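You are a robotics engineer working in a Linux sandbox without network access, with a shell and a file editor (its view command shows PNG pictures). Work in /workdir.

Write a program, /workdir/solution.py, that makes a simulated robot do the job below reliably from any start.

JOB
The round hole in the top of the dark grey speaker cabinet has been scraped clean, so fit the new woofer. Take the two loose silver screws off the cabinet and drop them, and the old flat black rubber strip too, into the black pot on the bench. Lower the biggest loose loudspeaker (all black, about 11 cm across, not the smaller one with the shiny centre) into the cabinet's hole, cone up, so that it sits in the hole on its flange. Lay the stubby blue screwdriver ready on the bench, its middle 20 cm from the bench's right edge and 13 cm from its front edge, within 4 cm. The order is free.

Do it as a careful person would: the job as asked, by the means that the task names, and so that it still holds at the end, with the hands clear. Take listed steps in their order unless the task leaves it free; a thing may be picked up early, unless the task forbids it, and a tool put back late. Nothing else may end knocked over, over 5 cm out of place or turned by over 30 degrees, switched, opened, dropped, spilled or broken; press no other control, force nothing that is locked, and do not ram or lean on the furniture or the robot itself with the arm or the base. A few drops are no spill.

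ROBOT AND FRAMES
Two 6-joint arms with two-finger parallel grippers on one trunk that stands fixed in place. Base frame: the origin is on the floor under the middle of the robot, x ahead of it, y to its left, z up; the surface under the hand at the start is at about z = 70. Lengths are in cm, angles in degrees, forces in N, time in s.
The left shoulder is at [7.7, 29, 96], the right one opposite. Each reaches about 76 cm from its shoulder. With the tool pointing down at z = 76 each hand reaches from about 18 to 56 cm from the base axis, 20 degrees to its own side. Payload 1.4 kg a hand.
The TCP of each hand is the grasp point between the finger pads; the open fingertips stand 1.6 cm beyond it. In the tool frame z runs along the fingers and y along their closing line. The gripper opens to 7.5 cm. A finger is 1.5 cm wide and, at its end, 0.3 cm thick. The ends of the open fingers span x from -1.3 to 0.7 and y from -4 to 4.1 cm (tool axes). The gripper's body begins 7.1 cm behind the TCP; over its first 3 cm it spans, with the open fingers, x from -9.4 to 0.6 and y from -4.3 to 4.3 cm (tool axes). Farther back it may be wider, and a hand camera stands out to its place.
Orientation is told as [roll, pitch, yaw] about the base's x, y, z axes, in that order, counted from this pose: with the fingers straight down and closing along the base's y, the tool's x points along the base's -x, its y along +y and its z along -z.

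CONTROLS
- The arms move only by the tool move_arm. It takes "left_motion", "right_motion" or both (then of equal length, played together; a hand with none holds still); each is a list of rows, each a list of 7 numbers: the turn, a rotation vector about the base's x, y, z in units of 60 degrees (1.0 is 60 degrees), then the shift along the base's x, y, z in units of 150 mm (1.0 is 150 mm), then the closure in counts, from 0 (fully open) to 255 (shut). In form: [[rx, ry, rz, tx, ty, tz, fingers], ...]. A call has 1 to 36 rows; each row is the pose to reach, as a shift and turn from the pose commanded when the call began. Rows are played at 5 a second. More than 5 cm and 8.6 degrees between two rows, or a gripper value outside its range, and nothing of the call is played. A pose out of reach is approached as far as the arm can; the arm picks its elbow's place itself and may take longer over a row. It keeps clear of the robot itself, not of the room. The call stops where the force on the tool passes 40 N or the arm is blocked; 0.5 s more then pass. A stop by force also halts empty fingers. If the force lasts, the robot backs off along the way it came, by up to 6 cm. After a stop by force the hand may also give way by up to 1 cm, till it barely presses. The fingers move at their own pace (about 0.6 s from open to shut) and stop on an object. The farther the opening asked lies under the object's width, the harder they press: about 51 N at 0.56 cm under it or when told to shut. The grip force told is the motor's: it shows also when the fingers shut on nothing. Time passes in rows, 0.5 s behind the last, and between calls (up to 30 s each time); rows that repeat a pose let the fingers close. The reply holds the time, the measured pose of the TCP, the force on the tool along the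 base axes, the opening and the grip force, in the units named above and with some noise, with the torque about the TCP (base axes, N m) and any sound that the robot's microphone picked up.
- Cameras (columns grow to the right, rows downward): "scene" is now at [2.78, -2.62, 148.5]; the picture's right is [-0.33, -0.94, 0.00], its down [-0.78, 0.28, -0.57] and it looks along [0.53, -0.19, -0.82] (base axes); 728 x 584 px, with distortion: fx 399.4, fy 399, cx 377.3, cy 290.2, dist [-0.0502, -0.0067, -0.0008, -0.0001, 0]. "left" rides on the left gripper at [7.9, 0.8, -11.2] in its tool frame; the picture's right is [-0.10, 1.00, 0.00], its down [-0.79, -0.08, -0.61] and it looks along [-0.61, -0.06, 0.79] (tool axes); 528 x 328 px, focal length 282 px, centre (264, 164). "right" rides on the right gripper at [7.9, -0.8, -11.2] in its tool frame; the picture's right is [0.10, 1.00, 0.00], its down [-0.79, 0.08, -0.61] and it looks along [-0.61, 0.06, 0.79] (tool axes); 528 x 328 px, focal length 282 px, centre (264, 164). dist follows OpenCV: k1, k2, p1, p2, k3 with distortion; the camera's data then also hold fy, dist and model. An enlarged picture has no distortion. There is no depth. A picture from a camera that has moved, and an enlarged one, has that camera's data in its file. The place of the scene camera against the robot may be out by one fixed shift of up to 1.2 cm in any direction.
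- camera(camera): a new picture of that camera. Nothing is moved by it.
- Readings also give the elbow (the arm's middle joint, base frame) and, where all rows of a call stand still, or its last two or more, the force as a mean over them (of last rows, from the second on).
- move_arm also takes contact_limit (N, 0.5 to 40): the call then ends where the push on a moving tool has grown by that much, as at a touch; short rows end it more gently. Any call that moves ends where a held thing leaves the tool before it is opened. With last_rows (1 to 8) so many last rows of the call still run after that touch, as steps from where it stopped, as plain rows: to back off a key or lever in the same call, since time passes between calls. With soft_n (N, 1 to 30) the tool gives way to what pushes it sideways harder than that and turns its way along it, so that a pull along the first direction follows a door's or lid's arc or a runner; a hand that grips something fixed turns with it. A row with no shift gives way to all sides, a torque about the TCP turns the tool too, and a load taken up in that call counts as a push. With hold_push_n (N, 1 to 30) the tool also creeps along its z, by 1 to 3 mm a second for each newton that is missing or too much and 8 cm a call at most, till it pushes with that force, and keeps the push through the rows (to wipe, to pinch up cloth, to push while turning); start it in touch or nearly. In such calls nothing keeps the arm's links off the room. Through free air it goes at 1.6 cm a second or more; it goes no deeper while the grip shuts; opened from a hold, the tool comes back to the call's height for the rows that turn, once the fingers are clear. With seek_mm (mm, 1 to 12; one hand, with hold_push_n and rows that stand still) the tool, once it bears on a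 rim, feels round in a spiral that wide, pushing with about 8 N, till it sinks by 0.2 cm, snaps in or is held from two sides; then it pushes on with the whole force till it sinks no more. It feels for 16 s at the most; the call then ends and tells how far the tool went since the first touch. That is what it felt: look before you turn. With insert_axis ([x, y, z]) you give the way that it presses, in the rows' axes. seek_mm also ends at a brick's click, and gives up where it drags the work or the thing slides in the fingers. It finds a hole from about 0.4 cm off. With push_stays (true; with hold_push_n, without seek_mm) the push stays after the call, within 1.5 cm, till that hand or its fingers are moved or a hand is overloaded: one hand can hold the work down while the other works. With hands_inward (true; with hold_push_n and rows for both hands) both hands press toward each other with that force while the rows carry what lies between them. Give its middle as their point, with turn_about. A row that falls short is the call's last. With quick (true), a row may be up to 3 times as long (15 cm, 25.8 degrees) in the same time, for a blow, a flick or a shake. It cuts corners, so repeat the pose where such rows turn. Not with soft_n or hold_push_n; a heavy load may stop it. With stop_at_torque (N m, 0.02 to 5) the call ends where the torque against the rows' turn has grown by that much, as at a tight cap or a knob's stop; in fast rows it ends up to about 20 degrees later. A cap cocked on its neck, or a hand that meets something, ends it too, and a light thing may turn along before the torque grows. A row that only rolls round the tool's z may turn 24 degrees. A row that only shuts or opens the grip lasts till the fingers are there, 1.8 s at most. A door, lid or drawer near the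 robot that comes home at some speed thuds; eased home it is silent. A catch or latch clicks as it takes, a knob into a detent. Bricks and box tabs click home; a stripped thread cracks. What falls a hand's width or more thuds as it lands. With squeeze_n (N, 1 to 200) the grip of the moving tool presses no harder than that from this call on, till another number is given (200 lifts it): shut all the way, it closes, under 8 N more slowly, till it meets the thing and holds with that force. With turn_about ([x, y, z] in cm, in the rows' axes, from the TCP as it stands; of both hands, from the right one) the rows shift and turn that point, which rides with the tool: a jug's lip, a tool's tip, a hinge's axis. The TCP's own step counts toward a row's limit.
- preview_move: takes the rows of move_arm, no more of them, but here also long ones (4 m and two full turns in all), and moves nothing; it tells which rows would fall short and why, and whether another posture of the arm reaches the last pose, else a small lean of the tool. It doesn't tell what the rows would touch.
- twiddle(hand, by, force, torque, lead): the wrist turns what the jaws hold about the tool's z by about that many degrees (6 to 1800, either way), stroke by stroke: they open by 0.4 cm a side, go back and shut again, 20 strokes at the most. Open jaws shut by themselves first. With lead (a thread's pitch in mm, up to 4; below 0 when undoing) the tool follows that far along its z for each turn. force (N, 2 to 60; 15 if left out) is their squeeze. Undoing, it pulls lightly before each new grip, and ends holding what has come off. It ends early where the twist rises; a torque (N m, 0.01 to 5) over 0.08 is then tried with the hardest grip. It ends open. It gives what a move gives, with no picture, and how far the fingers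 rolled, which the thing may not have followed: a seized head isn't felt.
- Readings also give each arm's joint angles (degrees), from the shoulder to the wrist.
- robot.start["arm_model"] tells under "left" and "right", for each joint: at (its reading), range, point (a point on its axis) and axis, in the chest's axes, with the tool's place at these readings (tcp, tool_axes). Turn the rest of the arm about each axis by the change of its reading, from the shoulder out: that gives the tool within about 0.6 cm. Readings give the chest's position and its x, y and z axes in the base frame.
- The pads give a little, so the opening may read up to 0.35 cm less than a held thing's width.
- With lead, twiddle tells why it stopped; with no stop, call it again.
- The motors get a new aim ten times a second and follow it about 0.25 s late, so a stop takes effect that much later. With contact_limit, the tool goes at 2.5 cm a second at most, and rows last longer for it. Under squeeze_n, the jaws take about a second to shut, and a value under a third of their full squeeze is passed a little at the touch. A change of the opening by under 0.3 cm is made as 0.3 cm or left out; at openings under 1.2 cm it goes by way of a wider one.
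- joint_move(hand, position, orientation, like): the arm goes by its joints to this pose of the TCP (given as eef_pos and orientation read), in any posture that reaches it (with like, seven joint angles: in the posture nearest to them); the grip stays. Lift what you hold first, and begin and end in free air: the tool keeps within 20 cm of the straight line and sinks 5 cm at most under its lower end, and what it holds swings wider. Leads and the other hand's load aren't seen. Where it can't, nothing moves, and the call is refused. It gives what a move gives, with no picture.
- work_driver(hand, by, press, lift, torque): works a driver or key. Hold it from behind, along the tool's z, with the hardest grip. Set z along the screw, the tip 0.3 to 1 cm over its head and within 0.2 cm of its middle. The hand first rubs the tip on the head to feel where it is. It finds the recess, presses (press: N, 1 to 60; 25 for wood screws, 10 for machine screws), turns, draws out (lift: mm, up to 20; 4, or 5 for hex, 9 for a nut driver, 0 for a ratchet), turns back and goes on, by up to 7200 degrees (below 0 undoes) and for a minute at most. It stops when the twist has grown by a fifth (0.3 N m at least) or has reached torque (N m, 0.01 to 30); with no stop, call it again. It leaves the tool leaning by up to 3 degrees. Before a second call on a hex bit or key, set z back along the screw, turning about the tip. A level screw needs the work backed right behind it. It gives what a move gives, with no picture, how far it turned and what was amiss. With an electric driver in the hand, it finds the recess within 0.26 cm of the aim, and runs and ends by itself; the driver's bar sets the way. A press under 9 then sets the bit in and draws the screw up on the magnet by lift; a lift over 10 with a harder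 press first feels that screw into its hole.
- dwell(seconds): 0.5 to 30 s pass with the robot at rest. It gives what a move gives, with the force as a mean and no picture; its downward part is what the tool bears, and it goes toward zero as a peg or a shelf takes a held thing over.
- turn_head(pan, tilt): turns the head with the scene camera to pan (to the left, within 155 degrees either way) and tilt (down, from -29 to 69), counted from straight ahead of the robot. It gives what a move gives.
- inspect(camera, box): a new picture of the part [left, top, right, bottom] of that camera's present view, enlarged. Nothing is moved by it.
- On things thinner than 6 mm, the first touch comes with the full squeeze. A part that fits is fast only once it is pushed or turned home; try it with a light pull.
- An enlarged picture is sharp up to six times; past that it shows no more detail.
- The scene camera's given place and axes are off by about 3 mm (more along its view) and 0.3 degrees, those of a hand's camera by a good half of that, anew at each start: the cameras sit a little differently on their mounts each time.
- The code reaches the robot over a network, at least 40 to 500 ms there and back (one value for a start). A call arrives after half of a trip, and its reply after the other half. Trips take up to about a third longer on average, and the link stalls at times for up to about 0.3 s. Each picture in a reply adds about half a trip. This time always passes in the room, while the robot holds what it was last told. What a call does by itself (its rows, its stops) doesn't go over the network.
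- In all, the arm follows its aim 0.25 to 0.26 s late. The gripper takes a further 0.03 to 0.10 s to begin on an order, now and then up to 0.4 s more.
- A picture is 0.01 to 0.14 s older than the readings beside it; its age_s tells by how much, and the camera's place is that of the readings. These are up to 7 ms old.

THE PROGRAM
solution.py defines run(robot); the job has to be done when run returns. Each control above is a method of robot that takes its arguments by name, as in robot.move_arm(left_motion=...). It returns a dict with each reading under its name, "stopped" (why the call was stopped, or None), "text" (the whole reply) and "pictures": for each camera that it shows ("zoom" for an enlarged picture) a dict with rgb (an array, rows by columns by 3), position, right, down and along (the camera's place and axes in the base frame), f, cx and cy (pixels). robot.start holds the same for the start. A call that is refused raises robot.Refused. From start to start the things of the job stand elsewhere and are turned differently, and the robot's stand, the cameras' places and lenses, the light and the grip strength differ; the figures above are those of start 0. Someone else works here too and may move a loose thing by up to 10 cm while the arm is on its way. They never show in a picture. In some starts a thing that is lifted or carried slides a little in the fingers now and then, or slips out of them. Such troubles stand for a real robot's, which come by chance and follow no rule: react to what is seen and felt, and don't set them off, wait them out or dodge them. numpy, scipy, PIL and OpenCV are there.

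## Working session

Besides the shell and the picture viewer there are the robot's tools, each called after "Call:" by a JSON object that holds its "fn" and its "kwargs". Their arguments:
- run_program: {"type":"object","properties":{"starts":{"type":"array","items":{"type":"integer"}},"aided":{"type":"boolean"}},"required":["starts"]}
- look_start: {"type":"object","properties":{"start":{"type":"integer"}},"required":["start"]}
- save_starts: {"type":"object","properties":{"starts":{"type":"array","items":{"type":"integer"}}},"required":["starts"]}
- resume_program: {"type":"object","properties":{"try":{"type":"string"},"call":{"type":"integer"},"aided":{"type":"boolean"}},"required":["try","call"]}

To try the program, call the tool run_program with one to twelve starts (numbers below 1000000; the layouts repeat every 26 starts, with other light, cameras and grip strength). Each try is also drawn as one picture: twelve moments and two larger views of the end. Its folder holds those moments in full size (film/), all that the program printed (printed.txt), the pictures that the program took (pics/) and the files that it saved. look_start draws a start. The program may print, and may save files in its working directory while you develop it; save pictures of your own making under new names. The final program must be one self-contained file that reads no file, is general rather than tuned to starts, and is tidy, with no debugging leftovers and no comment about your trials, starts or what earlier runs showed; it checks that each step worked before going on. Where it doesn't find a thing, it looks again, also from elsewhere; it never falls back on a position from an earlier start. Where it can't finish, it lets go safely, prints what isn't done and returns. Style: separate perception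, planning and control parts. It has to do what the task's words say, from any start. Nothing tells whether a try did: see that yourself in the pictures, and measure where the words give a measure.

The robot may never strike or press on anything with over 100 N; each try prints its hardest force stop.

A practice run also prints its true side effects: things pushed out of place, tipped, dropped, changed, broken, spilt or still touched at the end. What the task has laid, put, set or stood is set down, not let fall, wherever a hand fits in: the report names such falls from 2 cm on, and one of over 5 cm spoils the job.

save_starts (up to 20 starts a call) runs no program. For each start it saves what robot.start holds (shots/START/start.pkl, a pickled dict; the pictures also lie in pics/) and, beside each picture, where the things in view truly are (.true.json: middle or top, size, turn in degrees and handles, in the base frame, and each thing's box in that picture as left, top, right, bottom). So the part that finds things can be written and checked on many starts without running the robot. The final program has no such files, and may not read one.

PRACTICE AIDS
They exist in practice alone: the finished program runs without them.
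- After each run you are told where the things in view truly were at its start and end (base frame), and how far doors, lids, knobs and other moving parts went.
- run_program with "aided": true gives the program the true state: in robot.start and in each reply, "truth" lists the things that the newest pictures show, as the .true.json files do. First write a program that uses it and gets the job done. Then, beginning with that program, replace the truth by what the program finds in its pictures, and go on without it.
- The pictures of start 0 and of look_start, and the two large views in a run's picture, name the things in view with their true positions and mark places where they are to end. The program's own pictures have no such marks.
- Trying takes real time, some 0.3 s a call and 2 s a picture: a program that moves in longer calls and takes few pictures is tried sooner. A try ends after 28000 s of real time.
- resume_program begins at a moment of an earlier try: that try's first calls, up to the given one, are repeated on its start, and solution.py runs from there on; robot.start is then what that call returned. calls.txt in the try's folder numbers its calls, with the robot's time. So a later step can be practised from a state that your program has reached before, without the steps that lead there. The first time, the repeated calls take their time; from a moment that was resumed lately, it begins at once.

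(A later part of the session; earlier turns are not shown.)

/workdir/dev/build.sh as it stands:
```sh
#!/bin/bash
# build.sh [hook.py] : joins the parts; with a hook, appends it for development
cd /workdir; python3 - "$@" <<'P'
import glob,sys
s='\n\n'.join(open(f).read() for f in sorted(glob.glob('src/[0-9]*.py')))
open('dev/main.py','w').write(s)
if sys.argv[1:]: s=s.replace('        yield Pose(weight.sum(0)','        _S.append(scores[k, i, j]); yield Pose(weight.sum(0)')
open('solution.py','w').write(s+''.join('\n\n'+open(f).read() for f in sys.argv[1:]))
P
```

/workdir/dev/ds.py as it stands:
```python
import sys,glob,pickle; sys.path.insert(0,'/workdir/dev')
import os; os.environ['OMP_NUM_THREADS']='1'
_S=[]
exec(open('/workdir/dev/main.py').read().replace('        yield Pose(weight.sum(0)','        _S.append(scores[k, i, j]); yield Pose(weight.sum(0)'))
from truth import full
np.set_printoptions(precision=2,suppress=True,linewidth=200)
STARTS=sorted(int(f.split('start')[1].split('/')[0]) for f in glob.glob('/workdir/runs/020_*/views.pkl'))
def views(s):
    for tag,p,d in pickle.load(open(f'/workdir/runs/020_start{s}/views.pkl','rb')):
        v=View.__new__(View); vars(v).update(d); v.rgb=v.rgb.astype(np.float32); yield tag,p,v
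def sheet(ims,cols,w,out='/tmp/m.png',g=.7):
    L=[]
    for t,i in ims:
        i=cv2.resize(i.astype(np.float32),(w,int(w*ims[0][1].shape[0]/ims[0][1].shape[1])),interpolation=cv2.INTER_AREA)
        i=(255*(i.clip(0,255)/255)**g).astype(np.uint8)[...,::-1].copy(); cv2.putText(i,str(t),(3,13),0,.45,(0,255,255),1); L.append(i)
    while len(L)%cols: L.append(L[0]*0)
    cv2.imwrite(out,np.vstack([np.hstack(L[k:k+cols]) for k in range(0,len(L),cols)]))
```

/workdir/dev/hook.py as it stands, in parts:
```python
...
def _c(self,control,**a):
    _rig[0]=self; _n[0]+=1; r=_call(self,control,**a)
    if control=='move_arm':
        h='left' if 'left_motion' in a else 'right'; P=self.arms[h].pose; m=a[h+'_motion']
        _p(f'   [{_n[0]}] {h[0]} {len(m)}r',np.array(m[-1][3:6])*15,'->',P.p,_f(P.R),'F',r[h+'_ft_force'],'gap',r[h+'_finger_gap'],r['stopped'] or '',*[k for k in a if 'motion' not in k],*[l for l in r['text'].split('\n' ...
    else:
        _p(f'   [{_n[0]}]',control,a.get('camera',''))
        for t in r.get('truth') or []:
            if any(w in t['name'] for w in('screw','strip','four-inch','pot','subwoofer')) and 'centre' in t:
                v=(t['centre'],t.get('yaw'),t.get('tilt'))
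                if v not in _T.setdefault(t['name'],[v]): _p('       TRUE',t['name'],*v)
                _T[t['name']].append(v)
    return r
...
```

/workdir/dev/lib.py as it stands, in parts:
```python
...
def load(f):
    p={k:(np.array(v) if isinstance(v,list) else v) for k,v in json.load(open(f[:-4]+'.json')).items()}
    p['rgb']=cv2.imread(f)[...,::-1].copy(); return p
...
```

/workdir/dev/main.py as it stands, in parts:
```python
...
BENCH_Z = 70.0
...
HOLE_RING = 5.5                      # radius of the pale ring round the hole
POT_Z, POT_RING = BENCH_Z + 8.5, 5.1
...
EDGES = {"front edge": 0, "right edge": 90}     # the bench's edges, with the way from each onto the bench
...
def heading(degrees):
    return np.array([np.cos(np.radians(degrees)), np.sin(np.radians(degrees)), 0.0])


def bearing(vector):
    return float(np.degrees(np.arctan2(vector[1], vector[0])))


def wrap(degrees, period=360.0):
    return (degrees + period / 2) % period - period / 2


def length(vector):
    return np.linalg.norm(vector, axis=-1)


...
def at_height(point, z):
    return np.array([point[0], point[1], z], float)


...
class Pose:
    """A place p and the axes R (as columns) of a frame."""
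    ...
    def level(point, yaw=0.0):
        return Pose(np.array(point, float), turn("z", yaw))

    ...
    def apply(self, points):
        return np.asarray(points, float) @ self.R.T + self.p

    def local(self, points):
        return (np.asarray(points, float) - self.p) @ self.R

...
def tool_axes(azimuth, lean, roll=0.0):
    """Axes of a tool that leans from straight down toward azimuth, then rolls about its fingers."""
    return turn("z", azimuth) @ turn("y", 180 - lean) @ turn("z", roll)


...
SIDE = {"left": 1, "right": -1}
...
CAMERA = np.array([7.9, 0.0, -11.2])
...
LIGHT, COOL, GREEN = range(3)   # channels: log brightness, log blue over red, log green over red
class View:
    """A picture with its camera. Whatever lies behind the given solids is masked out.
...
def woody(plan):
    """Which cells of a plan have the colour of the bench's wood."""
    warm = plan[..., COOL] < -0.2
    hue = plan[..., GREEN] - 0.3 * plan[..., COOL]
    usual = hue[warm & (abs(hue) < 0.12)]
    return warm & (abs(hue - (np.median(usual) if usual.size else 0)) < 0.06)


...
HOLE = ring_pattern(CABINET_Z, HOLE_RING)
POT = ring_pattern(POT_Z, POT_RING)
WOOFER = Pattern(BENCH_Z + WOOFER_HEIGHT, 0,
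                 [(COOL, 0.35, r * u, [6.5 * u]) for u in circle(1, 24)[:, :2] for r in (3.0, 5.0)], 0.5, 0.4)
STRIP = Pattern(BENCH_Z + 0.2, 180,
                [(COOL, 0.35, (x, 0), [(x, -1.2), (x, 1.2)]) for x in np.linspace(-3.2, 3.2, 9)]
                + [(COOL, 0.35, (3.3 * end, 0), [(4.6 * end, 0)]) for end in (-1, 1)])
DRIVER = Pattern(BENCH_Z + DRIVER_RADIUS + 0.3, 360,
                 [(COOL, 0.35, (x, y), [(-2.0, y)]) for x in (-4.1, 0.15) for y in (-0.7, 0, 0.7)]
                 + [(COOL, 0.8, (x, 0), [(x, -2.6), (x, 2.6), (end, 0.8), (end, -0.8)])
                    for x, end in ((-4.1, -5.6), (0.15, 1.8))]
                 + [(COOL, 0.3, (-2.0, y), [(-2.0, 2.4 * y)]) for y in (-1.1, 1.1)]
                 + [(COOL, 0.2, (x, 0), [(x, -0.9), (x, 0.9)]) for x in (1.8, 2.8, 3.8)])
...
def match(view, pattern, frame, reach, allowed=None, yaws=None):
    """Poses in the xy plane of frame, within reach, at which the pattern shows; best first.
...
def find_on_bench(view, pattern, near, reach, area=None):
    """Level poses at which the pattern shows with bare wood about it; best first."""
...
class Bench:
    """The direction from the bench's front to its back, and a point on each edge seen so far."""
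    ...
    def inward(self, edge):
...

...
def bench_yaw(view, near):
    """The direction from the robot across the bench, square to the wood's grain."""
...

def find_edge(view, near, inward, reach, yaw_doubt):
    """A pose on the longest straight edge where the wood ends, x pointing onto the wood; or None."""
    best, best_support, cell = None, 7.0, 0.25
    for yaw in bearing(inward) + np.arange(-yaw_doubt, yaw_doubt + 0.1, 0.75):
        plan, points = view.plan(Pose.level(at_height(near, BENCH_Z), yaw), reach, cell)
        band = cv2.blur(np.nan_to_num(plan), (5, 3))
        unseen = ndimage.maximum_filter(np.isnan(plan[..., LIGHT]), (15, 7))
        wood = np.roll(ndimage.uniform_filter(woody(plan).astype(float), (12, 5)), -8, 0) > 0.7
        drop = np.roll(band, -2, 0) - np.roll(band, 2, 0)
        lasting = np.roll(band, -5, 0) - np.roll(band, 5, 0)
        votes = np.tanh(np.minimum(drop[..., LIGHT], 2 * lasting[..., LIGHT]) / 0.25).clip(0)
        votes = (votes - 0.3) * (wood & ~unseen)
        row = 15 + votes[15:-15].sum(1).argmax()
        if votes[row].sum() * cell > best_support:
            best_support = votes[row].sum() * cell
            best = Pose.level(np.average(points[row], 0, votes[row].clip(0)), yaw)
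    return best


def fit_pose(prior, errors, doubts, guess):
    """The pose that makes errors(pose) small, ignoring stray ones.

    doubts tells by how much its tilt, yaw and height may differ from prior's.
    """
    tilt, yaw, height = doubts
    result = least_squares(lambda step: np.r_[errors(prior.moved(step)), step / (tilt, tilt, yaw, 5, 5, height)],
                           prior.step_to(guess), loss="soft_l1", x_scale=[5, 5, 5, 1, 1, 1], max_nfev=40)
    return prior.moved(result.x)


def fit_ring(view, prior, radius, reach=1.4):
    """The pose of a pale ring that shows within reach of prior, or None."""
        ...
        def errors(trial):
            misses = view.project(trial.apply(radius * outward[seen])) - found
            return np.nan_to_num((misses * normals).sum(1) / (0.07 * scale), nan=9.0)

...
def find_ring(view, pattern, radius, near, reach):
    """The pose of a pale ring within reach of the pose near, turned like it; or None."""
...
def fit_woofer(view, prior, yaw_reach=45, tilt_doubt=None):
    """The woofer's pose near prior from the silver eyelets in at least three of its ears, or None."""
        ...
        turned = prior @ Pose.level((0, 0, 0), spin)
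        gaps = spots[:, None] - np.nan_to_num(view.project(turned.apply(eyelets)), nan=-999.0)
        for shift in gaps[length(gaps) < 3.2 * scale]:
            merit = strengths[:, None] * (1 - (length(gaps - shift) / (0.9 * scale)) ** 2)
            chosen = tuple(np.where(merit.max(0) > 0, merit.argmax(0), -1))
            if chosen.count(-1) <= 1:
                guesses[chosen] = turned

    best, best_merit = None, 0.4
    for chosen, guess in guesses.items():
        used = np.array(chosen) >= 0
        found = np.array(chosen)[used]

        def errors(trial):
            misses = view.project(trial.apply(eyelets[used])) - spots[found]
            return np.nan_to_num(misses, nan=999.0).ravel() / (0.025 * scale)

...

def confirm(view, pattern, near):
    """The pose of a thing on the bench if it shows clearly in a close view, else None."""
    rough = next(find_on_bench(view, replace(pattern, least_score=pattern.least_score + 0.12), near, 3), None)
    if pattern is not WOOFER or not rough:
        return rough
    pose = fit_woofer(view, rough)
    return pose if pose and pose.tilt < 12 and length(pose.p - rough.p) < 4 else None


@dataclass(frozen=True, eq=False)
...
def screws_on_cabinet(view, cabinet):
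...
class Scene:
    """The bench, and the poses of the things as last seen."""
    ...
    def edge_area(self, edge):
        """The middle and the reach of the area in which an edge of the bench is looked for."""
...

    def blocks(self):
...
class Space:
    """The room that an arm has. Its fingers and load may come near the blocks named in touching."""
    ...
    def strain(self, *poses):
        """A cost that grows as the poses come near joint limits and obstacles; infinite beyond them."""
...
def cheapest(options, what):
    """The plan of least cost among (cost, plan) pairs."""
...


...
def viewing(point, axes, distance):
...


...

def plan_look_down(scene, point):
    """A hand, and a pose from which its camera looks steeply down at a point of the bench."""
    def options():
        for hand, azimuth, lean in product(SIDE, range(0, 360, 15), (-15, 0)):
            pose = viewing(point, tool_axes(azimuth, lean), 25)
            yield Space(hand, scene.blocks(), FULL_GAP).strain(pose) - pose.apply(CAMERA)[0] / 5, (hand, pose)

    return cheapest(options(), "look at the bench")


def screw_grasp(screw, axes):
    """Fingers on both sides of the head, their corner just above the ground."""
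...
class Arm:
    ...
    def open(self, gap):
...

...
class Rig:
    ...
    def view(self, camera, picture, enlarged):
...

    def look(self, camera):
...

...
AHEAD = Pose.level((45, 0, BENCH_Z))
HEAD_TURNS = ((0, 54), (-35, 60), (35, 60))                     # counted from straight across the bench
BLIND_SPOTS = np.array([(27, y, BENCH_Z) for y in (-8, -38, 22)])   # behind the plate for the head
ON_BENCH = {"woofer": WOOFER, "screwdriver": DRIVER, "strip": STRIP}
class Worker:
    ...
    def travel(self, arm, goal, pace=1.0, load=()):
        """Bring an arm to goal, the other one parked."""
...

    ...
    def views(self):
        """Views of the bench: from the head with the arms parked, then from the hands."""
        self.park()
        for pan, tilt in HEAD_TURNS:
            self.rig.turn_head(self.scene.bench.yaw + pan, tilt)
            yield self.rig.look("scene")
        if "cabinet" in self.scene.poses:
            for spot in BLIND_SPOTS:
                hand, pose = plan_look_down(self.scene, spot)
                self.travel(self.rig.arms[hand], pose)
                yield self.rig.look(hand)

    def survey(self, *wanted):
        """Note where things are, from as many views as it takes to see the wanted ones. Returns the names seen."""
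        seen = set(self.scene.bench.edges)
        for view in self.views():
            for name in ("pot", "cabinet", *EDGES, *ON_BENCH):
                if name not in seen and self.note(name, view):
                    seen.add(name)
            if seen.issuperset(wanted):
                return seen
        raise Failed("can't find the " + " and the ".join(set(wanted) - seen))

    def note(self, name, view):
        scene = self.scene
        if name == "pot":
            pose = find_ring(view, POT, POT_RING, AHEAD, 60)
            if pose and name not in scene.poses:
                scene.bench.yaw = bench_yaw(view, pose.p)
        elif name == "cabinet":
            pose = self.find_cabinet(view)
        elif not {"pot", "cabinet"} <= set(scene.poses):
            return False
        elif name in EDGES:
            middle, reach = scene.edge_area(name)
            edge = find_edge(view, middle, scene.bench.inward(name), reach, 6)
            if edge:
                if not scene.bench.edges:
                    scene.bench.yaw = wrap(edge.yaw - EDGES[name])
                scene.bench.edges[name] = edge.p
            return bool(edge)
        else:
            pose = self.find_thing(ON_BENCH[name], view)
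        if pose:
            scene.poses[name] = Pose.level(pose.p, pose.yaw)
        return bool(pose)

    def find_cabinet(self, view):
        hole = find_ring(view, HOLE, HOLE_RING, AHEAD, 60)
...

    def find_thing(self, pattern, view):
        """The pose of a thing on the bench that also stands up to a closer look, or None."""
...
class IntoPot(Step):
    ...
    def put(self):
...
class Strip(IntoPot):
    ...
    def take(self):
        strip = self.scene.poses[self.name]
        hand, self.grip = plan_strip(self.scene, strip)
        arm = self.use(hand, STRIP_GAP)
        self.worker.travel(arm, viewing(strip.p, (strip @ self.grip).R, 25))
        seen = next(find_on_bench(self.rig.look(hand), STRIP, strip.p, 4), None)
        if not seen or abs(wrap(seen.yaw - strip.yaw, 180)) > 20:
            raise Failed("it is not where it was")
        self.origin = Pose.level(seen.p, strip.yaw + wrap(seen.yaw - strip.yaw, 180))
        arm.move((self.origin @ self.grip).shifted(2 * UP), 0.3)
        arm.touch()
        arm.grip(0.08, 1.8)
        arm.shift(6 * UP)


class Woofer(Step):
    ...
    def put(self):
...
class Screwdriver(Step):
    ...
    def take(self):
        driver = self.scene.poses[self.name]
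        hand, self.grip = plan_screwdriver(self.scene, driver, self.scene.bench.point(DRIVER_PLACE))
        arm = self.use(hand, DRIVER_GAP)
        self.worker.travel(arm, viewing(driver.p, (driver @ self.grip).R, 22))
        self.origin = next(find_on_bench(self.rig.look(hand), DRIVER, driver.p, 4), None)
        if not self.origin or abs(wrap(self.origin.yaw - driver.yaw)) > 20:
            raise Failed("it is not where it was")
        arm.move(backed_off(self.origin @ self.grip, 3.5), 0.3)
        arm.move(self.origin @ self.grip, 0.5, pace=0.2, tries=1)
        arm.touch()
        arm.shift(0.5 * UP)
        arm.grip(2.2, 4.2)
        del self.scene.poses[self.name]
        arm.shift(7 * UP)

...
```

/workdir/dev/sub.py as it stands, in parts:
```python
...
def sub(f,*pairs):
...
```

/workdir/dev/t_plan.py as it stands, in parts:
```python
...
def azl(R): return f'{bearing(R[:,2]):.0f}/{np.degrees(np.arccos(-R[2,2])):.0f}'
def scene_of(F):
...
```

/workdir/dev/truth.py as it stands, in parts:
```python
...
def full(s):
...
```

View /tmp/m.png

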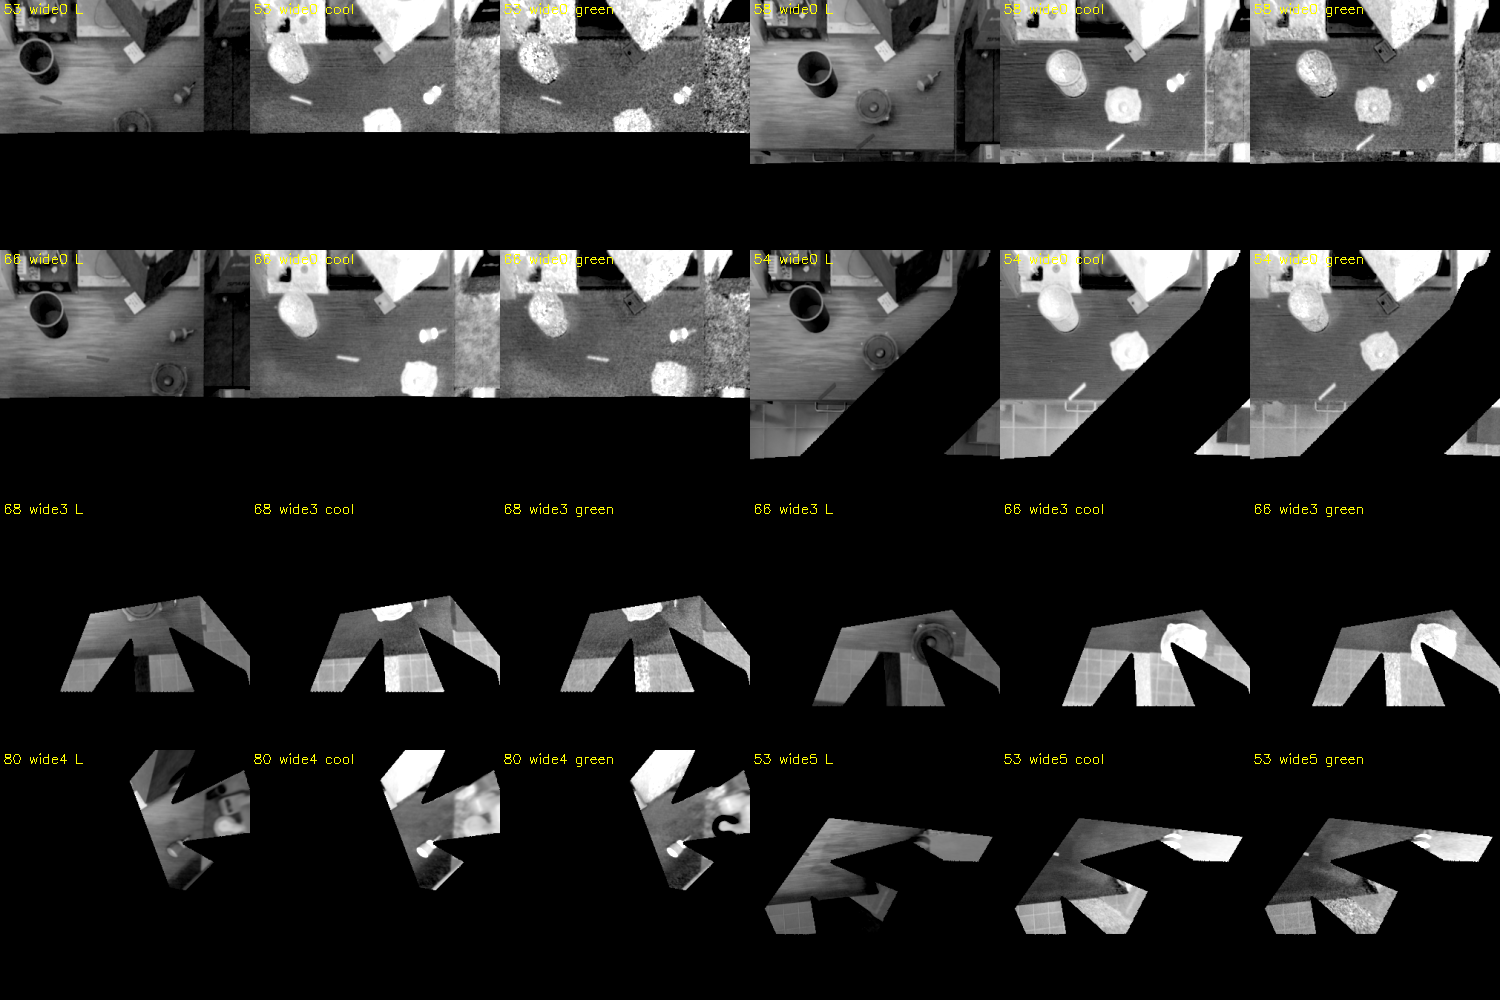

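```bash
cd /workdir; cat > /tmp/e.py <<'E'
import sys; sys.path.insert(0,'/workdir/dev')
from sub import *
put(2,'def find_edge','''
def find_edge(view, near, inward, reach):
    """A pose on the straight line where the wood's warm colour ends, x pointing onto the wood; or None."""
    best, best_support, cell = None, 6.0, 0.25
    for yaw in bearing(inward) + np.arange(-6, 6.1, 0.75):
        plan, points = view.plan(Pose.level(at_height(near, BENCH_Z), yaw), reach, cell)
        cool = cv2.blur(np.nan_to_num(plan[..., COOL]), (7, 3))
        unseen = ndimage.maximum_filter(np.isnan(plan[..., COOL]), (17, 7))
        wood = np.roll(ndimage.uniform_filter(woody(plan).astype(float), (12, 7)), -8, 0) > 0.7
        sharp, lasting = (np.roll(cool, cells, 0) - np.roll(cool, -cells, 0) for cells in (2, 7))
        votes = (1.6 * np.tanh(np.minimum(sharp, 2 * lasting) / 0.13).clip(0) - 0.6) * (wood & ~unseen)
        row = 15 + votes[15:-15].sum(1).argmax()
        if votes[row].sum() * cell > best_support:
            best_support = votes[row].sum() * cell
            best = Pose.level(np.average(points[row], 0, votes[row].clip(0)), yaw)
    return best
''')
E
python3 /tmp/e.py; bash dev/build.sh; cat > dev/t_edge.py <<'E'
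import sys; sys.path.insert(0,'/workdir/dev')
import ds,inspect,re
from ds import *
src=open('/workdir/dev/main.py').read(); src=src[src.index('def find_edge'):src.index('def fit_pose')]
exec(src.replace('None, 6.0','None, 0.').replace('return best','return best,best_support'))
def f(s):
    F=full(s); sc=Scene(Bench(F['yaw']-2),dict(cabinet=Pose.level(F['hole']))); out=f'{s}'
    for e in EDGES:
      out+=' |'
      for t,p,v in views(s):
        if t[:4]=='wide':
            m,r=sc.edge_area(e); E,sup=find_edge(v,m,sc.bench.inward(e),r)
            if E and sup>2:
                err=(E.p-F['corner'])@heading(F['yaw']+EDGES[e]); out+=f" {t[4]}:{sup:.0f}"+(f"({err:.1f},{wrap(E.yaw-F['yaw']-EDGES[e]):.0f})" if abs(err)<2.5 else f'(FALSE{err:.0f})')
    return out
from multiprocessing import Pool
print('\n'.join(Pool().map(f,STARTS)))
E
python3 dev/t_edge.py; cat > dev/t_find.py <<'E'
import sys; sys.path.insert(0,'/workdir/dev')
import ds
from ds import *
def f(s):
    F=full(s); out=f'{s}'; res={k:([],[]) for k in 'wsd'}
    for t,p,v in views(s):
        if t in('wide0','wide1','wide2'):
            for P,r,T in ((HOLE,HOLE_RING,F['hole']),(POT,POT_RING,F['pot'][0])):
                ds._S.clear(); q=find_ring(v,P,r,AHEAD,60)
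                if not q or length((q.p-T)[:2])>2.5:
                    ds._S.clear(); list(match(v,replace(P,least_score=.2),Pose.level(at_height(T,P.z)),3)); out+=f' {t}{"H" if P is HOLE else "P"}{q and q.p}{np.array(ds._S[:1])}'
        if t[:4]=='zoom':
            for k,P in (('woofer',WOOFER),('strip',STRIP),('driver',DRIVER)):
                ds._S.clear(); q=next(find_on_bench(v,replace(P,least_score=.45),p,3),None); true=length((p-F[k][0])[:2])<2
                if true: res[k[0]][0].append(f'{t[4]}:{ds._S[0] if q else 0:.2f}'+('' if confirm(v,P,p) else 'X'))
                elif q and ds._S[0]>.55: res[k[0]][1].append(f'{t[4]}:{ds._S[0]:.2f}'+('!' if confirm(v,P,p) else ''))
    return out+''.join(f' |{k} '+' '.join(a)+(' F '+' '.join(b) if b else '') for k,(a,b) in res.items())
from multiprocessing import Pool
print('\n'.join(Pool().map(f,STARTS)).replace('0.','.'))
E
python3 dev/t_find.py
```

```text
52 | 3:14(-0.8,-4) 5:33(-1.1,-4) | 0:12(-0.3,1) 1:25(-0.8,0) 2:13(0.1,0) 4:4(FALSE-11) 5:7(FALSE-7)
53 | 3:15(0.1,4) 5:26(0.7,4) | 0:14(0.2,-1) 1:19(0.1,-0) 2:17(0.7,0) 4:4(FALSE-10)
54 | 0:18(0.8,0) 1:16(1.1,-2) 2:18(0.5,-0) 3:25(-0.8,-1) 4:3(FALSE18) 5:17(FALSE-16) | 0:5(FALSE-20) 2:3(-1.6,4) 3:4(FALSE6) 4:15(0.8,-5)
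55 | 3:15(-0.5,3) 5:24(1.0,4) | 0:19(-0.1,-0) 1:16(0.2,1) 2:15(-0.3,1)
58 | 0:19(1.2,-1) 1:21(1.7,1) 2:16(0.4,-1) 3:15(-0.7,-6) 5:12(0.5,-3) | 0:32(0.4,-1) 1:31(0.1,-0) 2:16(-0.1,0) 5:3(FALSE-12)
59 | 3:24(-0.4,-4) 5:28(0.4,-2) | 0:15(-0.3,0) 1:16(-0.7,-0) 2:16(-0.1,0) 4:3(FALSE-11) 5:5(FALSE-4)
66 | 3:20(0.3,-4) 5:28(0.5,-4) | 0:19(0.2,0) 1:8(-0.3,-2) 2:16(0.9,0) 3:8(FALSE14) 5:6(-1.6,-8)
68 | 3:24(-1.5,2) 5:28(-0.8,3) | 0:10(-0.2,1) 1:11(-0.3,-1) 2:15(0.1,-0) 3:4(0.4,-8) 4:3(FALSE-12) 5:7(1.5,4)
75 | 3:24(-0.3,-1) 5:30(-0.6,-0) | 0:12(-0.6,0) 1:20(-1.3,0) 2:17(-0.1,0) 4:2(FALSE-11) 5:2(FALSE3)
77 | 3:23(0.2,2) 5:25(0.4,2) | 0:18(0.1,0) 1:31(0.6,0) 2:20(0.2,0) 5:4(FALSE5)
80 | 0:17(-0.1,1) 1:16(-0.2,1) 2:16(-0.0,-0) 3:26(-0.8,-2) 4:3(FALSE19) 5:18(FALSE-17) | 0:5(FALSE-19) 1:3(FALSE12) 2:5(FALSE-18) 3:4(FALSE7) 4:15(0.7,-4)
84 | 0:27(0.9,-0) 1:22(0.7,-0) 2:21(0.9,-0) 3:15(-0.7,-6) 5:13(0.3,1) | 0:31(-0.6,0) 1:32(-0.9,-0) 2:14(-1.1,0)
52 |w 0:.90 3:.00X 5:.00X F 0:.63 |s 0:.99 5:.73 F 0:.62 |d 0:.99 F 0:.98! 3:.64
53 |w 0:.73X 3:.73 5:.00X F 0:.64 |s 0:.99 F 0:.59 5:.58 5:.62 |d 0:.99 5:.00X F 5:.71 5:.68
54 |w 0:.94 3:.70X 5:.00X F 0:.65 |s 0:.98 5:.00X F 0:.71 0:.66 3:.56 4:.57 5:.64 5:.60 |d 0:.00X 4:.84 F 0:.58 0:.55 0:.61 3:.69 3:.67 5:.62 5:.81! 5:.63
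55 |w 0:.97 3:.00X 5:.00X F 0:.64 |s 0:.99 F 0:.64 |d 0:.98 F 0:.57
58 |w 0:.89 5:.00X F 0:.80 |s 0:.97 5:.47X F 0:.58 0:.71 0:.78! 3:.72! |d 0:.99 F 0:.64 3:.56
59 |w 0:.88 3:.67 5:.00X F 0:.83 |s 0:.80 3:.99 5:.99 F 3:.63 5:.99! |d 0:.99 5:.69X F 3:.69 3:.65 5:.68 5:.77!
66 |w 0:.87 3:.54X 5:.00X F 0:.65 |s 0:.99 5:.99 F 0:.56 0:.60 |d 0:.99 F 0:.98! 5:.59
68 |w 0:.91 5:.00X F 0:.73 3:.59 |s 0:.99 5:.99 F 0:.63 |d 0:.99 5:.00X
75 |w 0:.95 F 0:.68 |s 0:.99 3:.96 5:.00X F 0:.66 |d 0:.98
77 |w 0:.91 F 0:.82 5:.56 |s 0:.99 5:.67X F 0:.65 |d 0:.99 F 0:.86!
80 |w 0:.96 3:.67 F 0:.64 |s 0:.98 5:.00X F 0:.67 3:.56 3:.62 4:.57 5:.64 5:.61 |d 0:.00X 4:.87 F 0:.60 0:.62 3:.68 3:.65 5:.80! 5:.76! 5:.66
84 |w 0:.89 5:.00X F 0:.81 0:.56 |s 0:.97 5:.49X F 0:.57 0:.62 0:.69 3:.79! |d 0:.98 F 0:.56 0:.72 0:.67 3:.56
```

```bash
cd /workdir; python3 - <<'E'
import sys; sys.path.insert(0,'/workdir/dev')
from sub import *
sub(2,('''        cool = cv2.blur(np.nan_to_num(plan[..., COOL]), (7, 3))
''','''        band = cv2.blur(np.nan_to_num(plan), (7, 3))
'''),('''        sharp, lasting = (np.roll(cool, cells, 0) - np.roll(cool, -cells, 0) for cells in (2, 7))
        votes = (1.6 * np.tanh(np.minimum(sharp, 2 * lasting) / 0.13).clip(0) - 0.6) * (wood & ~unseen)
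''','''        sharp, lasting = (np.roll(band, cells, 0) - np.roll(band, -cells, 0) for cells in (2, 7))
        step = np.minimum(sharp[..., COOL] + 0.15 * abs(sharp[..., LIGHT]), 2 * lasting[..., COOL])
        votes = (1.7 * np.tanh(step / 0.15).clip(0) - 0.7) * (wood & ~unseen)
'''))
E
bash dev/build.sh; python3 dev/t_edge.py | sed 's/([-0-9.,]*)//g'; cat dev/lib.py; cat > /tmp/a.py <<'E'
import sys; sys.path.insert(0,'/workdir/dev')
import ds
from ds import *
from lib import load
out=[]
for s in STARTS:
    F=full(s)
    for t,p,v in views(s):
        if t in('wide0',):
            for P,r,T in ((HOLE,HOLE_RING,F['hole']),(POT,POT_RING,F['pot'][0])):
                ds._S.clear(); R=list(match(v,replace(P,least_score=.3),Pose.level(at_height(AHEAD.p,P.z)),60)); k=np.argmin([length((q.p-T)[:2]) for q in R])
                out.append(f'{k}:{ds._S[k]:.2f}/{max([0]+ds._S[:k]+ds._S[k+1:]):.2f}')
print(*out[::2]); print(*out[1::2])
for f in sorted(glob.glob('runs/019_start53/pics/*scene.png'))[1:8]:
    v=View('scene',load(f),[],(.3,.01)); ds._S.clear(); R=list(match(v,replace(HOLE,least_score=.2),Pose.level(full(53)['hole']),3)); print(f[-13:],np.array(ds._S),[bool(fit_ring(v,r,HOLE_RING)) for r in R])
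E
python3 /tmp/a.py
```

```text
52 | 3:14 5:33 | 0:16 1:24 2:19 4:4(FALSE-11) 5:7(FALSE-7)
53 | 3:16 5:26 | 0:19 1:23 2:22 4:4(FALSE-10)
54 | 0:19 1:16 2:19 3:25 4:3(FALSE18) 5:17(FALSE-16) | 0:5(FALSE-20) 2:3 3:4(FALSE6) 4:16
55 | 3:15 5:24 | 0:23 1:27 2:20
58 | 0:21 1:24 2:21 3:15 5:12 | 0:31 1:33 2:27 5:3(FALSE-12)
59 | 3:24 5:28 | 0:20 1:25 2:20 4:2(FALSE-11) 5:5(FALSE-4)
66 | 3:20 5:28 | 0:22 1:22 2:23 3:8(FALSE14) 5:7
68 | 3:24 5:28 | 0:15 1:21 2:20 3:3 4:3(FALSE-12) 5:7
75 | 3:24 5:30 | 0:20 1:27 2:24 5:2(FALSE3)
77 | 3:23 5:25 | 0:28 1:31 2:24 5:4(FALSE5)
80 | 0:17 1:17 2:18 3:26 4:3(FALSE19) 5:18(FALSE-17) | 0:5(FALSE-19) 2:5(FALSE-18) 3:4(FALSE7) 4:15
84 | 0:29 1:25 2:25 3:15 5:13 | 0:29 1:33 2:27
import numpy as np, cv2, pickle, json
from scipy.spatial.transform import Rotation as Rot
R0=np.diag([-1.,1,-1])
def rv(v): return Rot.from_rotvec(v).as_matrix()
def rz(d): return rv([0,0,np.radians(d)])
def ry(d): return rv([0,np.radians(d),0])
def rx(d): return rv([np.radians(d),0,0])
def unit(v): v=np.asarray(v,float); return v/np.linalg.norm(v)
def rpy2R(o): return Rot.from_euler('xyz',o,degrees=True).as_matrix()@R0
def R2rpy(R): return Rot.from_matrix(R@R0.T).as_euler('xyz',degrees=True)
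def tool(az,lean,roll=0):
    "fingers lean from straight down toward azimuth az; roll about the tool's z"
    return rz(az)@ry(-lean)@R0@rz(roll)
class Kin:
    def __init__(s,m,chest=(0,0,96.)):
        s.at=np.array(m['at']); s.rng=np.array(m['range']); s.pt=np.array(m['point'])+chest; s.ax=np.array(m['axis'])
        s.tcp=np.array(m['tcp'])+chest; s.R=np.array(m['tool_axes']).T
    def fk(s,q,full=False):
        R=np.eye(3); t=np.zeros(3); P=[];A=[]
        for i in range(7):
            P.append(R@s.pt[i]+t); A.append(R@s.ax[i])
            Q=rv(s.ax[i]*np.radians(q[i]-s.at[i])); t=t+R@(s.pt[i]-Q@s.pt[i]); R=R@Q
        if full: return R@s.tcp+t,R@s.R,np.array(P),np.array(A)
        return R@s.tcp+t,R@s.R
    def ik(s,p,R,q=None,n=60):
        q=np.array(s.at if q is None else q,float)
        for _ in range(n):
            x,Q,P,A=s.fk(q,True)
            e=np.r_[p-x,20*Rot.from_matrix(R@Q.T).as_rotvec()]
            if np.linalg.norm(e)<1e-2: break
            J=np.vstack([np.cross(A,x-P).T,20*A.T])
            d=np.degrees(np.linalg.solve(J.T@J+.5*np.eye(7),J.T@e))
            q=np.clip(q+d*min(1,20/abs(d).max()),s.rng[:,0],s.rng[:,1])
        return q,np.linalg.norm(e)
def proj(p,X):
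    d=np.asarray(X,float)-p['position']; z=d@p['along']
    x,y=(d@p['right'])/z,(d@p['down'])/z
    if 'dist' in p:
        k1,k2,p1,p2,k3=p['dist']; r=x*x+y*y; k=1+k1*r+k2*r*r+k3*r**3
        x,y=x*k+2*p1*x*y+p2*(r+2*x*x),y*k+p1*(r+2*y*y)+2*p2*x*y
    return np.stack([p['cx']+p['f']*x,p['cy']+p.get('fy',p['f'])*y],-1)
def ray(p,uv):
    uv=np.asarray(uv,float); K=np.array([[p['f'],0,p['cx']],[0,p.get('fy',p['f']),p['cy']],[0,0,1]])
    n=cv2.undistortPoints(uv.reshape(-1,1,2),K,np.array(p.get('dist',np.zeros(5)),float)).reshape(uv.shape)
    return n[...,:1]*p['right']+n[...,1:]*p['down']+p['along']
def onz(p,uv,z):
    d=ray(p,uv); return p['position']+d*((z-p['position'][2])/d[...,2:])
def load(f):
    p={k:(np.array(v) if isinstance(v,list) else v) for k,v in json.load(open(f[:-4]+'.json')).items()}
    p['rgb']=cv2.imread(f)[...,::-1].copy(); return p
class Bot:
    def __init__(s,robot):
        s.r=robot; s.last=robot.start; s.T={}
        am=robot.start.get('arm_model') or pickle.load(open('/workdir/shots/0/start.pkl','rb'))['arm_model']
        s.kin={h:Kin(am[h]) for h in am}
        s.grip={h:(255 if s.last[h+'_grasp_force']>3 else max(0,255*(1-s.last[h+'_finger_gap']/7.5))) for h in am}
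        s.note(robot.start)
    def note(s,r):
        if 'left_eef_pos' in r: s.last=r
        for t in r.get('truth',[]) or []: s.T[t['name']]=t
        return r
    def pose(s,h): return np.array(s.last[h+'_eef_pos']),rpy2R(s.last[h+'_orientation'])
    def show(s,h,tag=''):
        r=s.last; print(tag,h,'t',r['time_s'],r[h+'_eef_pos'],r[h+'_orientation'],'F',r[h+'_ft_force'],'T',r[h+'_torque'],'gap',r[h+'_finger_gap'],r[h+'_grasp_force'],'q',r[h+'_joint angles'],r['stopped'] or '')
    def rows(s,h,poses,step=4.,turn=7.5):
        p0,Q0=s.pose(h); a,A=p0,Q0; out=[]
        for b,B in poses:
            b=np.array(b,float); w=Rot.from_matrix(B@A.T).as_rotvec()
            n=int(max(1,np.ceil(np.linalg.norm(b-a)/step),np.ceil(np.degrees(np.linalg.norm(w))/turn)))
            for k in range(1,n+1):
                out.append([*(np.degrees(Rot.from_matrix(rv(w*k/n)@A@Q0.T).as_rotvec())/60),*((a+(b-a)*k/n-p0)/15),s.grip[h]])
            a,A=b,B
        return [[float(x) for x in r] for r in out]
    def go(s,h,p=None,R=None,gap=None,step=4.,turn=7.5,hold=0,tag='go',**kw):
        if gap is not None: s.grip[h]=float(np.clip(255*(1-gap/7.5),0,255))
        p=s.pose(h)[0] if p is None else p; R=s.pose(h)[1] if R is None else R
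        while True:
            rows=s.rows(h,[(p,R)],step,turn); rows+=rows[-1:]*hold
            r=s.note(s.r.move_arm(**{h+'_motion':rows[:36]},**kw))
            if len(rows)<=36 or r['stopped']: break
        if tag: s.show(h,tag+str(np.round(p,2)))
        return r
    def cam(s,c):
        r=s.note(s.r.camera(camera=c)); return r['pictures'][c]
    def zoom(s,c,pic,X,w):
        u,v=proj(pic,X); H,W=pic['rgb'].shape[:2]; hh=w*H/W
        u=np.clip(u,w,W-w); v=np.clip(v,hh,H-hh)
        return s.note(s.r.inspect(camera=c,box=[int(u-w),int(v-hh),int(u+w),int(v+hh)]))['pictures']['zoom']
LIM=np.array([[-148,173],[-88,118],[2,175],[-88,88],[2,178],[-118,118.]])
def aik(h,p,R):
    "joint angles (six) and the least margin to a limit in degrees"
    s=1 if h=='left' else -1
    W=np.asarray(p,float)-16.63*R[:,2]-4.4*R[:,0]-[6,30*s,96]
    az=np.arctan2(W[1],W[0]); e=np.array([np.cos(az),np.sin(az),0]); n=np.array([-e[1],e[0],0])
    z=R[:,2]; psi=np.arcsin(np.clip(z@n,-1,1)); phi=np.arctan2(-z[2],z@e)
    up=np.sin(phi)*e+[0,0,np.cos(phi)]
    roll=np.arctan2(np.cross(-up,R[:,0])@z,-up@R[:,0])
    a,b=W@e-2-7.4*np.cos(phi),W[2]+7.4*np.sin(phi); D=np.hypot(a,b); L1,L2=26.4,np.hypot(24.5,6)
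    c=(D*D-L1*L1-L2*L2)/(2*L1*L2); over=max(0,D-51.55)
    bend=np.arccos(np.clip(c,-1,1))
    q2=np.arctan2(a,b)-np.arctan2(L2*np.sin(bend),L1+L2*np.cos(bend))
    q4=bend+np.arctan2(6,24.5)
    q=np.degrees([-s*az,q2,q4,phi-q2-q4+np.pi/2,np.pi/2+s*psi,-s*roll])
    m=min((q-LIM[:,0]).min(),(LIM[:,1]-q).min(),np.degrees(bend))
    return q,(m if over==0 else -over*10)
0:0.88/0.36 0:0.88/0.44 0:0.90/0.39 0:0.95/0.38 0:0.91/0.51 0:0.95/0.45 0:0.86/0.42 0:0.89/0.43 0:0.90/0.39 0:0.91/0.48 0:0.93/0.40 0:0.83/0.50
0:0.85/0.39 0:0.88/0.41 0:0.85/0.43 0:0.85/0.44 0:0.68/0.44 0:0.68/0.38 0:0.80/0.40 0:0.83/0.48 0:0.84/0.44 0:0.68/0.42 0:0.85/0.48 0:0.64/0.45
005_scene.png [0.86] [False]
007_scene.png [0.88] [True]
042_scene.png [0.82] [False]
045_scene.png [0.87] [True]
081_scene.png [0.82] [False]
085_scene.png [0.88] [True]
091_scene.png [0.84] [False]
```

```bash
cd /workdir; python3 - <<'E'
import sys; sys.path.insert(0,'/workdir/dev')
from sub import *
sub(2,('/ (0.07 * scale), nan=9.0)','/ max(0.07 * scale, 0.55), nan=9.0)'),('None, 6.0, 0.25','None, 9.0, 0.25'))
put(2,'def confirm','''
def confirm(view, pattern, near):
    """The pose of a thing on the bench if it shows clearly in a close view, else None."""
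    if pattern is not WOOFER:
        return next(find_on_bench(view, replace(pattern, least_score=0.8), near, 4), None)
    rough = next(find_on_bench(view, pattern, near, 4), None)
    pose = rough and fit_woofer(view, rough)
    return pose if pose and pose.tilt < 12 and length(pose.p - rough.p) < 4 else None
''')
put(3,'def plan_look_down','''
def plan_look_down(scene, point):
    """A hand, and a pose from which its camera looks down at point, the picture's long side along x."""
    def options():
        for hand, azimuth, lean, distance in product(SIDE, range(0, 360, 15), (-15, 0), (26, 32)):
            pose = viewing(point, tool_axes(azimuth, lean), distance)
            cost = Space(hand, scene.blocks(), 0.0).strain(pose) + lean / 15 - distance / 6 - 4 * abs(pose.R[0, 1])
            yield cost, (hand, pose)

    return cheapest(options(), "look at the bench")
''')
sub(5,('''                self.travel(self.rig.arms[hand], pose)
                yield self.rig.look(hand)''','''                if not self.rig.arms[hand].held_width:
                    self.rig.arms[hand].open(0.0)
                    self.travel(self.rig.arms[hand], pose)
                    yield self.rig.look(hand)'''),
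('seen = set(self.scene.bench.edges)','seen = set(self.scene.bench.edges) - set(wanted)'),
('''            for name in ("pot", "cabinet", *EDGES, *ON_BENCH):
                if name not in seen and self.note(name, view):
                    seen.add(name)
''','''            seen |= {name for name in ("pot", "cabinet") if name not in seen and self.note(name, view)}
            if "cabinet" in self.scene.poses:
                seen |= {name for name in ON_BENCH if name not in seen and self.note(name, view)}
                seen |= {name for name in EDGES if name not in seen and self.note_edge(name, view, seen)}
'''),('(27, y, BENCH_Z) for y in (-8, -38, 22)','(26, y, BENCH_Z) for y in (-5, -38, 22)'))
put(5,'    def note(self','''
    def note(self, name, view):
        if name == "pot":
            pose = find_ring(view, POT, POT_RING, AHEAD, 60)
        elif name == "cabinet":
            pose = self.find_cabinet(view)
        else:
            pose = self.find_thing(ON_BENCH[name], view)
        if pose:
            if not self.scene.poses:
                self.scene.bench.yaw = bench_yaw(view, pose.p)
            self.scene.poses[name] = Pose.level(pose.p, pose.yaw)
        return bool(pose)

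    def note_edge(self, name, view, seen):
        """Where the screwdriver shows too, the edge is reckoned from it, so that the camera's error drops out."""
        bench, (middle, reach) = self.scene.bench, self.scene.edge_area(name)
        edge = find_edge(view, middle, bench.inward(name), reach)
        if edge:
            if view.camera == "scene":
                bench.yaw = wrap(edge.yaw - EDGES[name])
            driver = "screwdriver" in seen and confirm(view, DRIVER, self.scene.poses["screwdriver"].p)
            bench.edges[name] = edge.p + (self.scene.poses["screwdriver"].p - driver.p if driver else 0)
        return bool(edge)
''')
sub(6,('next(find_on_bench(self.rig.look(hand), STRIP, strip.p, 4), None)','confirm(self.rig.look(hand), STRIP, strip.p)'),
('next(find_on_bench(self.rig.look(hand), DRIVER, driver.p, 4), None)','confirm(self.rig.look(hand), DRIVER, driver.p)'))
sub('/workdir/dev/hook.py',("    _rig[0]=self; _n[0]+=1;","    if _n[0]>420: raise SystemExit\n    _rig[0]=self; _n[0]+=1;"),('_S=[]','''_S=[]
_run=run
def run(robot):
    try: _run(robot)
    except SystemExit: print('CUT')'''))
E
bash dev/build.sh dev/hook.py; python3 /tmp/a.py | tail -4; cat > /tmp/b.py <<'E'
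import sys; sys.path.insert(0,'/workdir/dev')
from why import *
for s in (1,2):
  sc=scene_of(full(s))
  for p in BLIND_SPOTS:
    h,P=plan_look_down(sc,p); print(s,p,h,P.p,azl(P.R),P.apply(CAMERA))
import ds
for s in ds.STARTS:
    F=full(s); out=[]
    for t,p,v in ds.views(s):
        if t=='tile':
            ds._S.clear()
            R=list(ds.match(v,ds.SCREW,ds.Pose.level(at_height(p,70.3)),12,lambda plan,pts:ndimage.uniform_filter(ds.woody(plan).astype(float),45)>.6))
            out+=[f'{Pose.level(F["corner"],F["yaw"]).local(r.p)[:2].round()}{x:.2f}' for r,x in zip(R,ds._S)]
        if t=='cab': ds._S.clear(); ds.screws_on_cabinet(v,ds.Pose.level(ds.fit_ring(v,ds.Pose.level(F['hole']),5.5,2.5).p,36+F['yaw'])); out.append(str(np.round(ds._S,2)))
    print(s,*out)
E
python3 /tmp/b.py
```

```text
045_scene.png [0.87] [True]
081_scene.png [0.82] [True]
085_scene.png [0.88] [True]
091_scene.png [0.84] [True]
1 [26. -5. 70.] right [25. -3. 89.] -75/15 [ 27.  -7. 102.]
1 [ 26. -38.  70.] right [ 26. -36.  89.] -90/15 [ 26. -40. 102.]
1 [26. 22. 70.] left [26. 24. 89.] -90/15 [ 26.  20. 102.]
2 [26. -5. 70.] right [25. -3. 89.] -75/15 [ 27.  -7. 102.]
2 [ 26. -38.  70.] right [ 26. -36.  89.] -90/15 [ 26. -40. 102.]
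2 [26. 22. 70.] left [26. 24. 89.] -90/15 [ 26.  20. 102.]
52 [0.97 0.94] [20.  6.]0.86 [ 6. 16.]0.63 [15. 14.]0.61 [ 8. 25.]0.64 [13. 46.]0.56 [13. 47.]0.57 [15. 64.]0.56 [13. 48.]0.56 [21.  6.]0.92 [21.  7.]0.83 [24. 12.]0.70 [29.  0.]0.67 [20. 13.]0.60 [23.  8.]0.59 [29. 26.]0.62 [32. 34.]0.57 [34. 39.]0.55 [28. 52.]0.74 [32. 60.]0.63 [33. 65.]0.58 [35. 62.]0.57
53 [0.97 0.94] [11. 43.]0.56 [14. 35.]0.55 [16. 50.]0.61 [17. 48.]0.57 [15. 65.]0.57 [12. 49.]0.56 [22.  4.]0.98 [22.  5.]0.74 [29.  1.]0.68 [16.  1.]0.59 [32.  1.]0.56 [21.  4.]0.56 [29. 27.]0.66 [36. 43.]0.60 [32. 40.]0.56 [35. 65.]0.64 [16. 50.]0.62 [17. 48.]0.61 [18. 64.]0.61 [33. 66.]0.58 [33. 67.]0.57 [35. 63.]0.56
54 [0.99 0.98] [-0. 37.]0.59 [13. 48.]0.58 [10. 28.]0.57 [13. 46.]0.57 [13. 45.]0.55 [13. 48.]0.58 [13. 46.]0.57 [16. 65.]0.57 [ 9. 71.]0.56 [13. 45.]0.55 [23. 23.]0.57 [32. 39.]0.63 [29. 25.]0.62 [30. 38.]0.56 [35. 63.]0.66 [32. 59.]0.65 [34. 64.]0.57 [36. 62.]0.56 [33. 66.]0.55
55 [0.97 0.94] [20. 11.]0.99 [20. 10.]0.78 [19.  8.]0.67 [ 3. 14.]0.63 [20.  4.]0.62 [1. 1.]0.62 [16. 10.]0.58 [14. 49.]0.65 [15. 64.]0.59 [13. 49.]0.56 [20. 11.]0.99 [21. 10.]0.85 [23.  4.]0.85 [20.  4.]0.70 [29.  0.]0.67 [19.  8.]0.65 [22.  8.]0.60 [23.  1.]0.60 [16. 10.]0.57 [32. 40.]0.96 [36. 42.]0.93 [35. 40.]0.79 [31. 40.]0.76 [28. 38.]0.69 [29. 26.]0.64 [30. 39.]0.58 [34. 27.]0.57 [36. 27.]0.56 [31. 32.]0.55 [32. 34.]0.55 [27. 48.]0.78 [28. 52.]0.74 [14. 49.]0.64 [28. 49.]0.62 [32. 59.]0.61 [35. 62.]0.58 [34. 51.]0.58
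58 [0.97 0.94] [-1. 21.]0.99 [-1. 14.]0.98 [11. 22.]0.76 [-1. 13.]0.66 [-1.  5.]0.59 [ 1. 31.]0.70 [-1. 37.]0.62 [18. 34.]0.60 [-1. 38.]0.59 [-0. 61.]0.80 [-1. 48.]0.77 [13. 47.]0.57 [13. 49.]0.56 [26.  6.]0.95 [25.  7.]0.78 [24. 13.]0.65 [29.  1.]0.65 [28. 42.]0.97 [29. 42.]0.93 [31. 42.]0.78 [34. 47.]0.69 [29. 26.]0.66 [18. 34.]0.62 [33. 45.]0.58 [32. 39.]0.55 [23. 49.]0.90 [23. 50.]0.86 [34. 47.]0.72 [36. 64.]0.71 [33. 61.]0.64 [13. 47.]0.63 [34. 49.]0.62 [36. 63.]0.59 [13. 49.]0.58 [16. 65.]0.58 [34. 67.]0.56 [35. 57.]0.55 [34. 65.]0.55
59 [0.98 0.97] [ 9. 16.]0.74 [19. 16.]0.59 [ 9. 25.]0.73 [13. 47.]0.64 [13. 47.]0.61 [13. 48.]0.59 [26.  7.]0.80 [29.  0.]0.66 [18. 15.]0.63 [24. 10.]0.58 [16.  1.]0.55 [28. 41.]0.80 [30. 42.]0.70 [29. 26.]0.64 [37. 42.]0.59 [27. 40.]0.58 [32. 39.]0.57 [14. 34.]0.56 [32. 60.]0.64 [36. 62.]0.58 [35. 56.]0.57 [34. 67.]0.57 [35. 64.]0.55 [16. 65.]0.55
66 [0.92 0.87] [ 3. 18.]0.71 [2. 8.]0.56 [12. 49.]0.56 [12. 47.]0.56 [15. 65.]0.56 [24.  5.]0.98 [29.  1.]0.65 [24. 11.]0.63 [36. 43.]0.66 [29. 26.]0.64 [36. 27.]0.57 [32. 60.]0.64 [35. 64.]0.63 [35. 63.]0.57 [33. 67.]0.56 [33. 65.]0.56
68 [0.99 0.95] [18.  9.]0.99 [20.  9.]0.93 [17.  9.]0.75 [18. 14.]0.74 [15. 23.]0.72 [16.  9.]0.57 [16. 23.]0.71 [15. 46.]0.70 [15. 46.]0.63 [15. 65.]0.57 [13. 49.]0.55 [18.  9.]0.99 [20.  9.]0.91 [26.  8.]0.85 [17.  9.]0.73 [16. 23.]0.70 [29.  1.]0.69 [18. 14.]0.68 [27. 16.]0.68 [26. 10.]0.66 [21. 10.]0.66 [32. 20.]0.56 [16.  1.]0.55 [16. 23.]0.72 [15. 46.]0.72 [29. 26.]0.63 [18. 44.]0.56 [28. 52.]0.76 [32. 60.]0.64 [35. 64.]0.61 [31. 48.]0.60 [36. 62.]0.57 [15. 65.]0.56
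75 [0.94 0.91] [16. 23.]0.60 [13. 46.]0.55 [18. 33.]0.55 [13. 48.]0.58 [13. 47.]0.56 [21. 10.]0.98 [22.  9.]0.90 [27.  5.]0.74 [17. 22.]0.60 [24. 17.]0.59 [32. 20.]0.55 [33. 37.]0.96 [37. 37.]0.95 [35. 37.]0.89 [29. 46.]0.78 [31. 47.]0.74 [18. 33.]0.60 [36. 26.]0.58 [28. 36.]0.56 [30. 47.]0.74 [28. 51.]0.74 [30. 46.]0.69 [29. 48.]0.61 [32. 59.]0.60 [35. 63.]0.58 [34. 64.]0.57 [36. 62.]0.57 [33. 66.]0.56 [37. 51.]0.55
77 [0.98 0.97] [16. 23.]0.71 [11.  0.]0.64 [19. 11.]0.56 [11. 47.]0.63 [13. 42.]0.58 [19. 33.]0.56 [11. 47.]0.65 [11. 49.]0.60 [14. 65.]0.56 [23.  5.]0.98 [16. 22.]0.80 [22.  6.]0.78 [28.  1.]0.68 [23. 11.]0.68 [25. 19.]0.63 [31. 20.]0.56 [35. 43.]0.69 [19. 33.]0.58 [28. 29.]0.57 [30. 39.]0.57 [13. 42.]0.55 [27. 51.]0.74 [33. 64.]0.66 [31. 60.]0.64 [32. 65.]0.59 [32. 67.]0.59 [14. 65.]0.58 [34. 62.]0.58 [28. 50.]0.57
80 [0.99 0.99] [12. 49.]0.60 [10. 30.]0.59 [12. 47.]0.58 [12. 49.]0.60 [-2. 61.]0.59 [ 8. 72.]0.58 [12. 47.]0.57 [14. 66.]0.55 [12. 46.]0.55 [38. 12.]0.87 [38. 13.]0.69 [31. 21.]0.57 [31. 40.]0.67 [28. 27.]0.62 [29. 40.]0.58 [27. 43.]0.56 [22. 24.]0.56 [34. 64.]0.67 [31. 60.]0.63 [34. 63.]0.56
84 [0.96 0.92] [-1. 13.]0.97 [-1. 20.]0.96 [11. 21.]0.75 [-1.  4.]0.72 [-1. 12.]0.61 [-1. 23.]0.59 [ 1. 30.]0.67 [18. 33.]0.62 [13. 46.]0.62 [-1. 61.]0.75 [13. 46.]0.61 [15. 64.]0.56 [13. 48.]0.56 [26.  5.]0.95 [25.  6.]0.89 [24. 11.]0.63 [37. 42.]0.66 [29. 25.]0.63 [18. 33.]0.62 [35. 63.]0.67 [32. 59.]0.64 [34. 64.]0.61 [15. 64.]0.58 [33. 66.]0.58 [36. 62.]0.57 [35. 56.]0.55
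```

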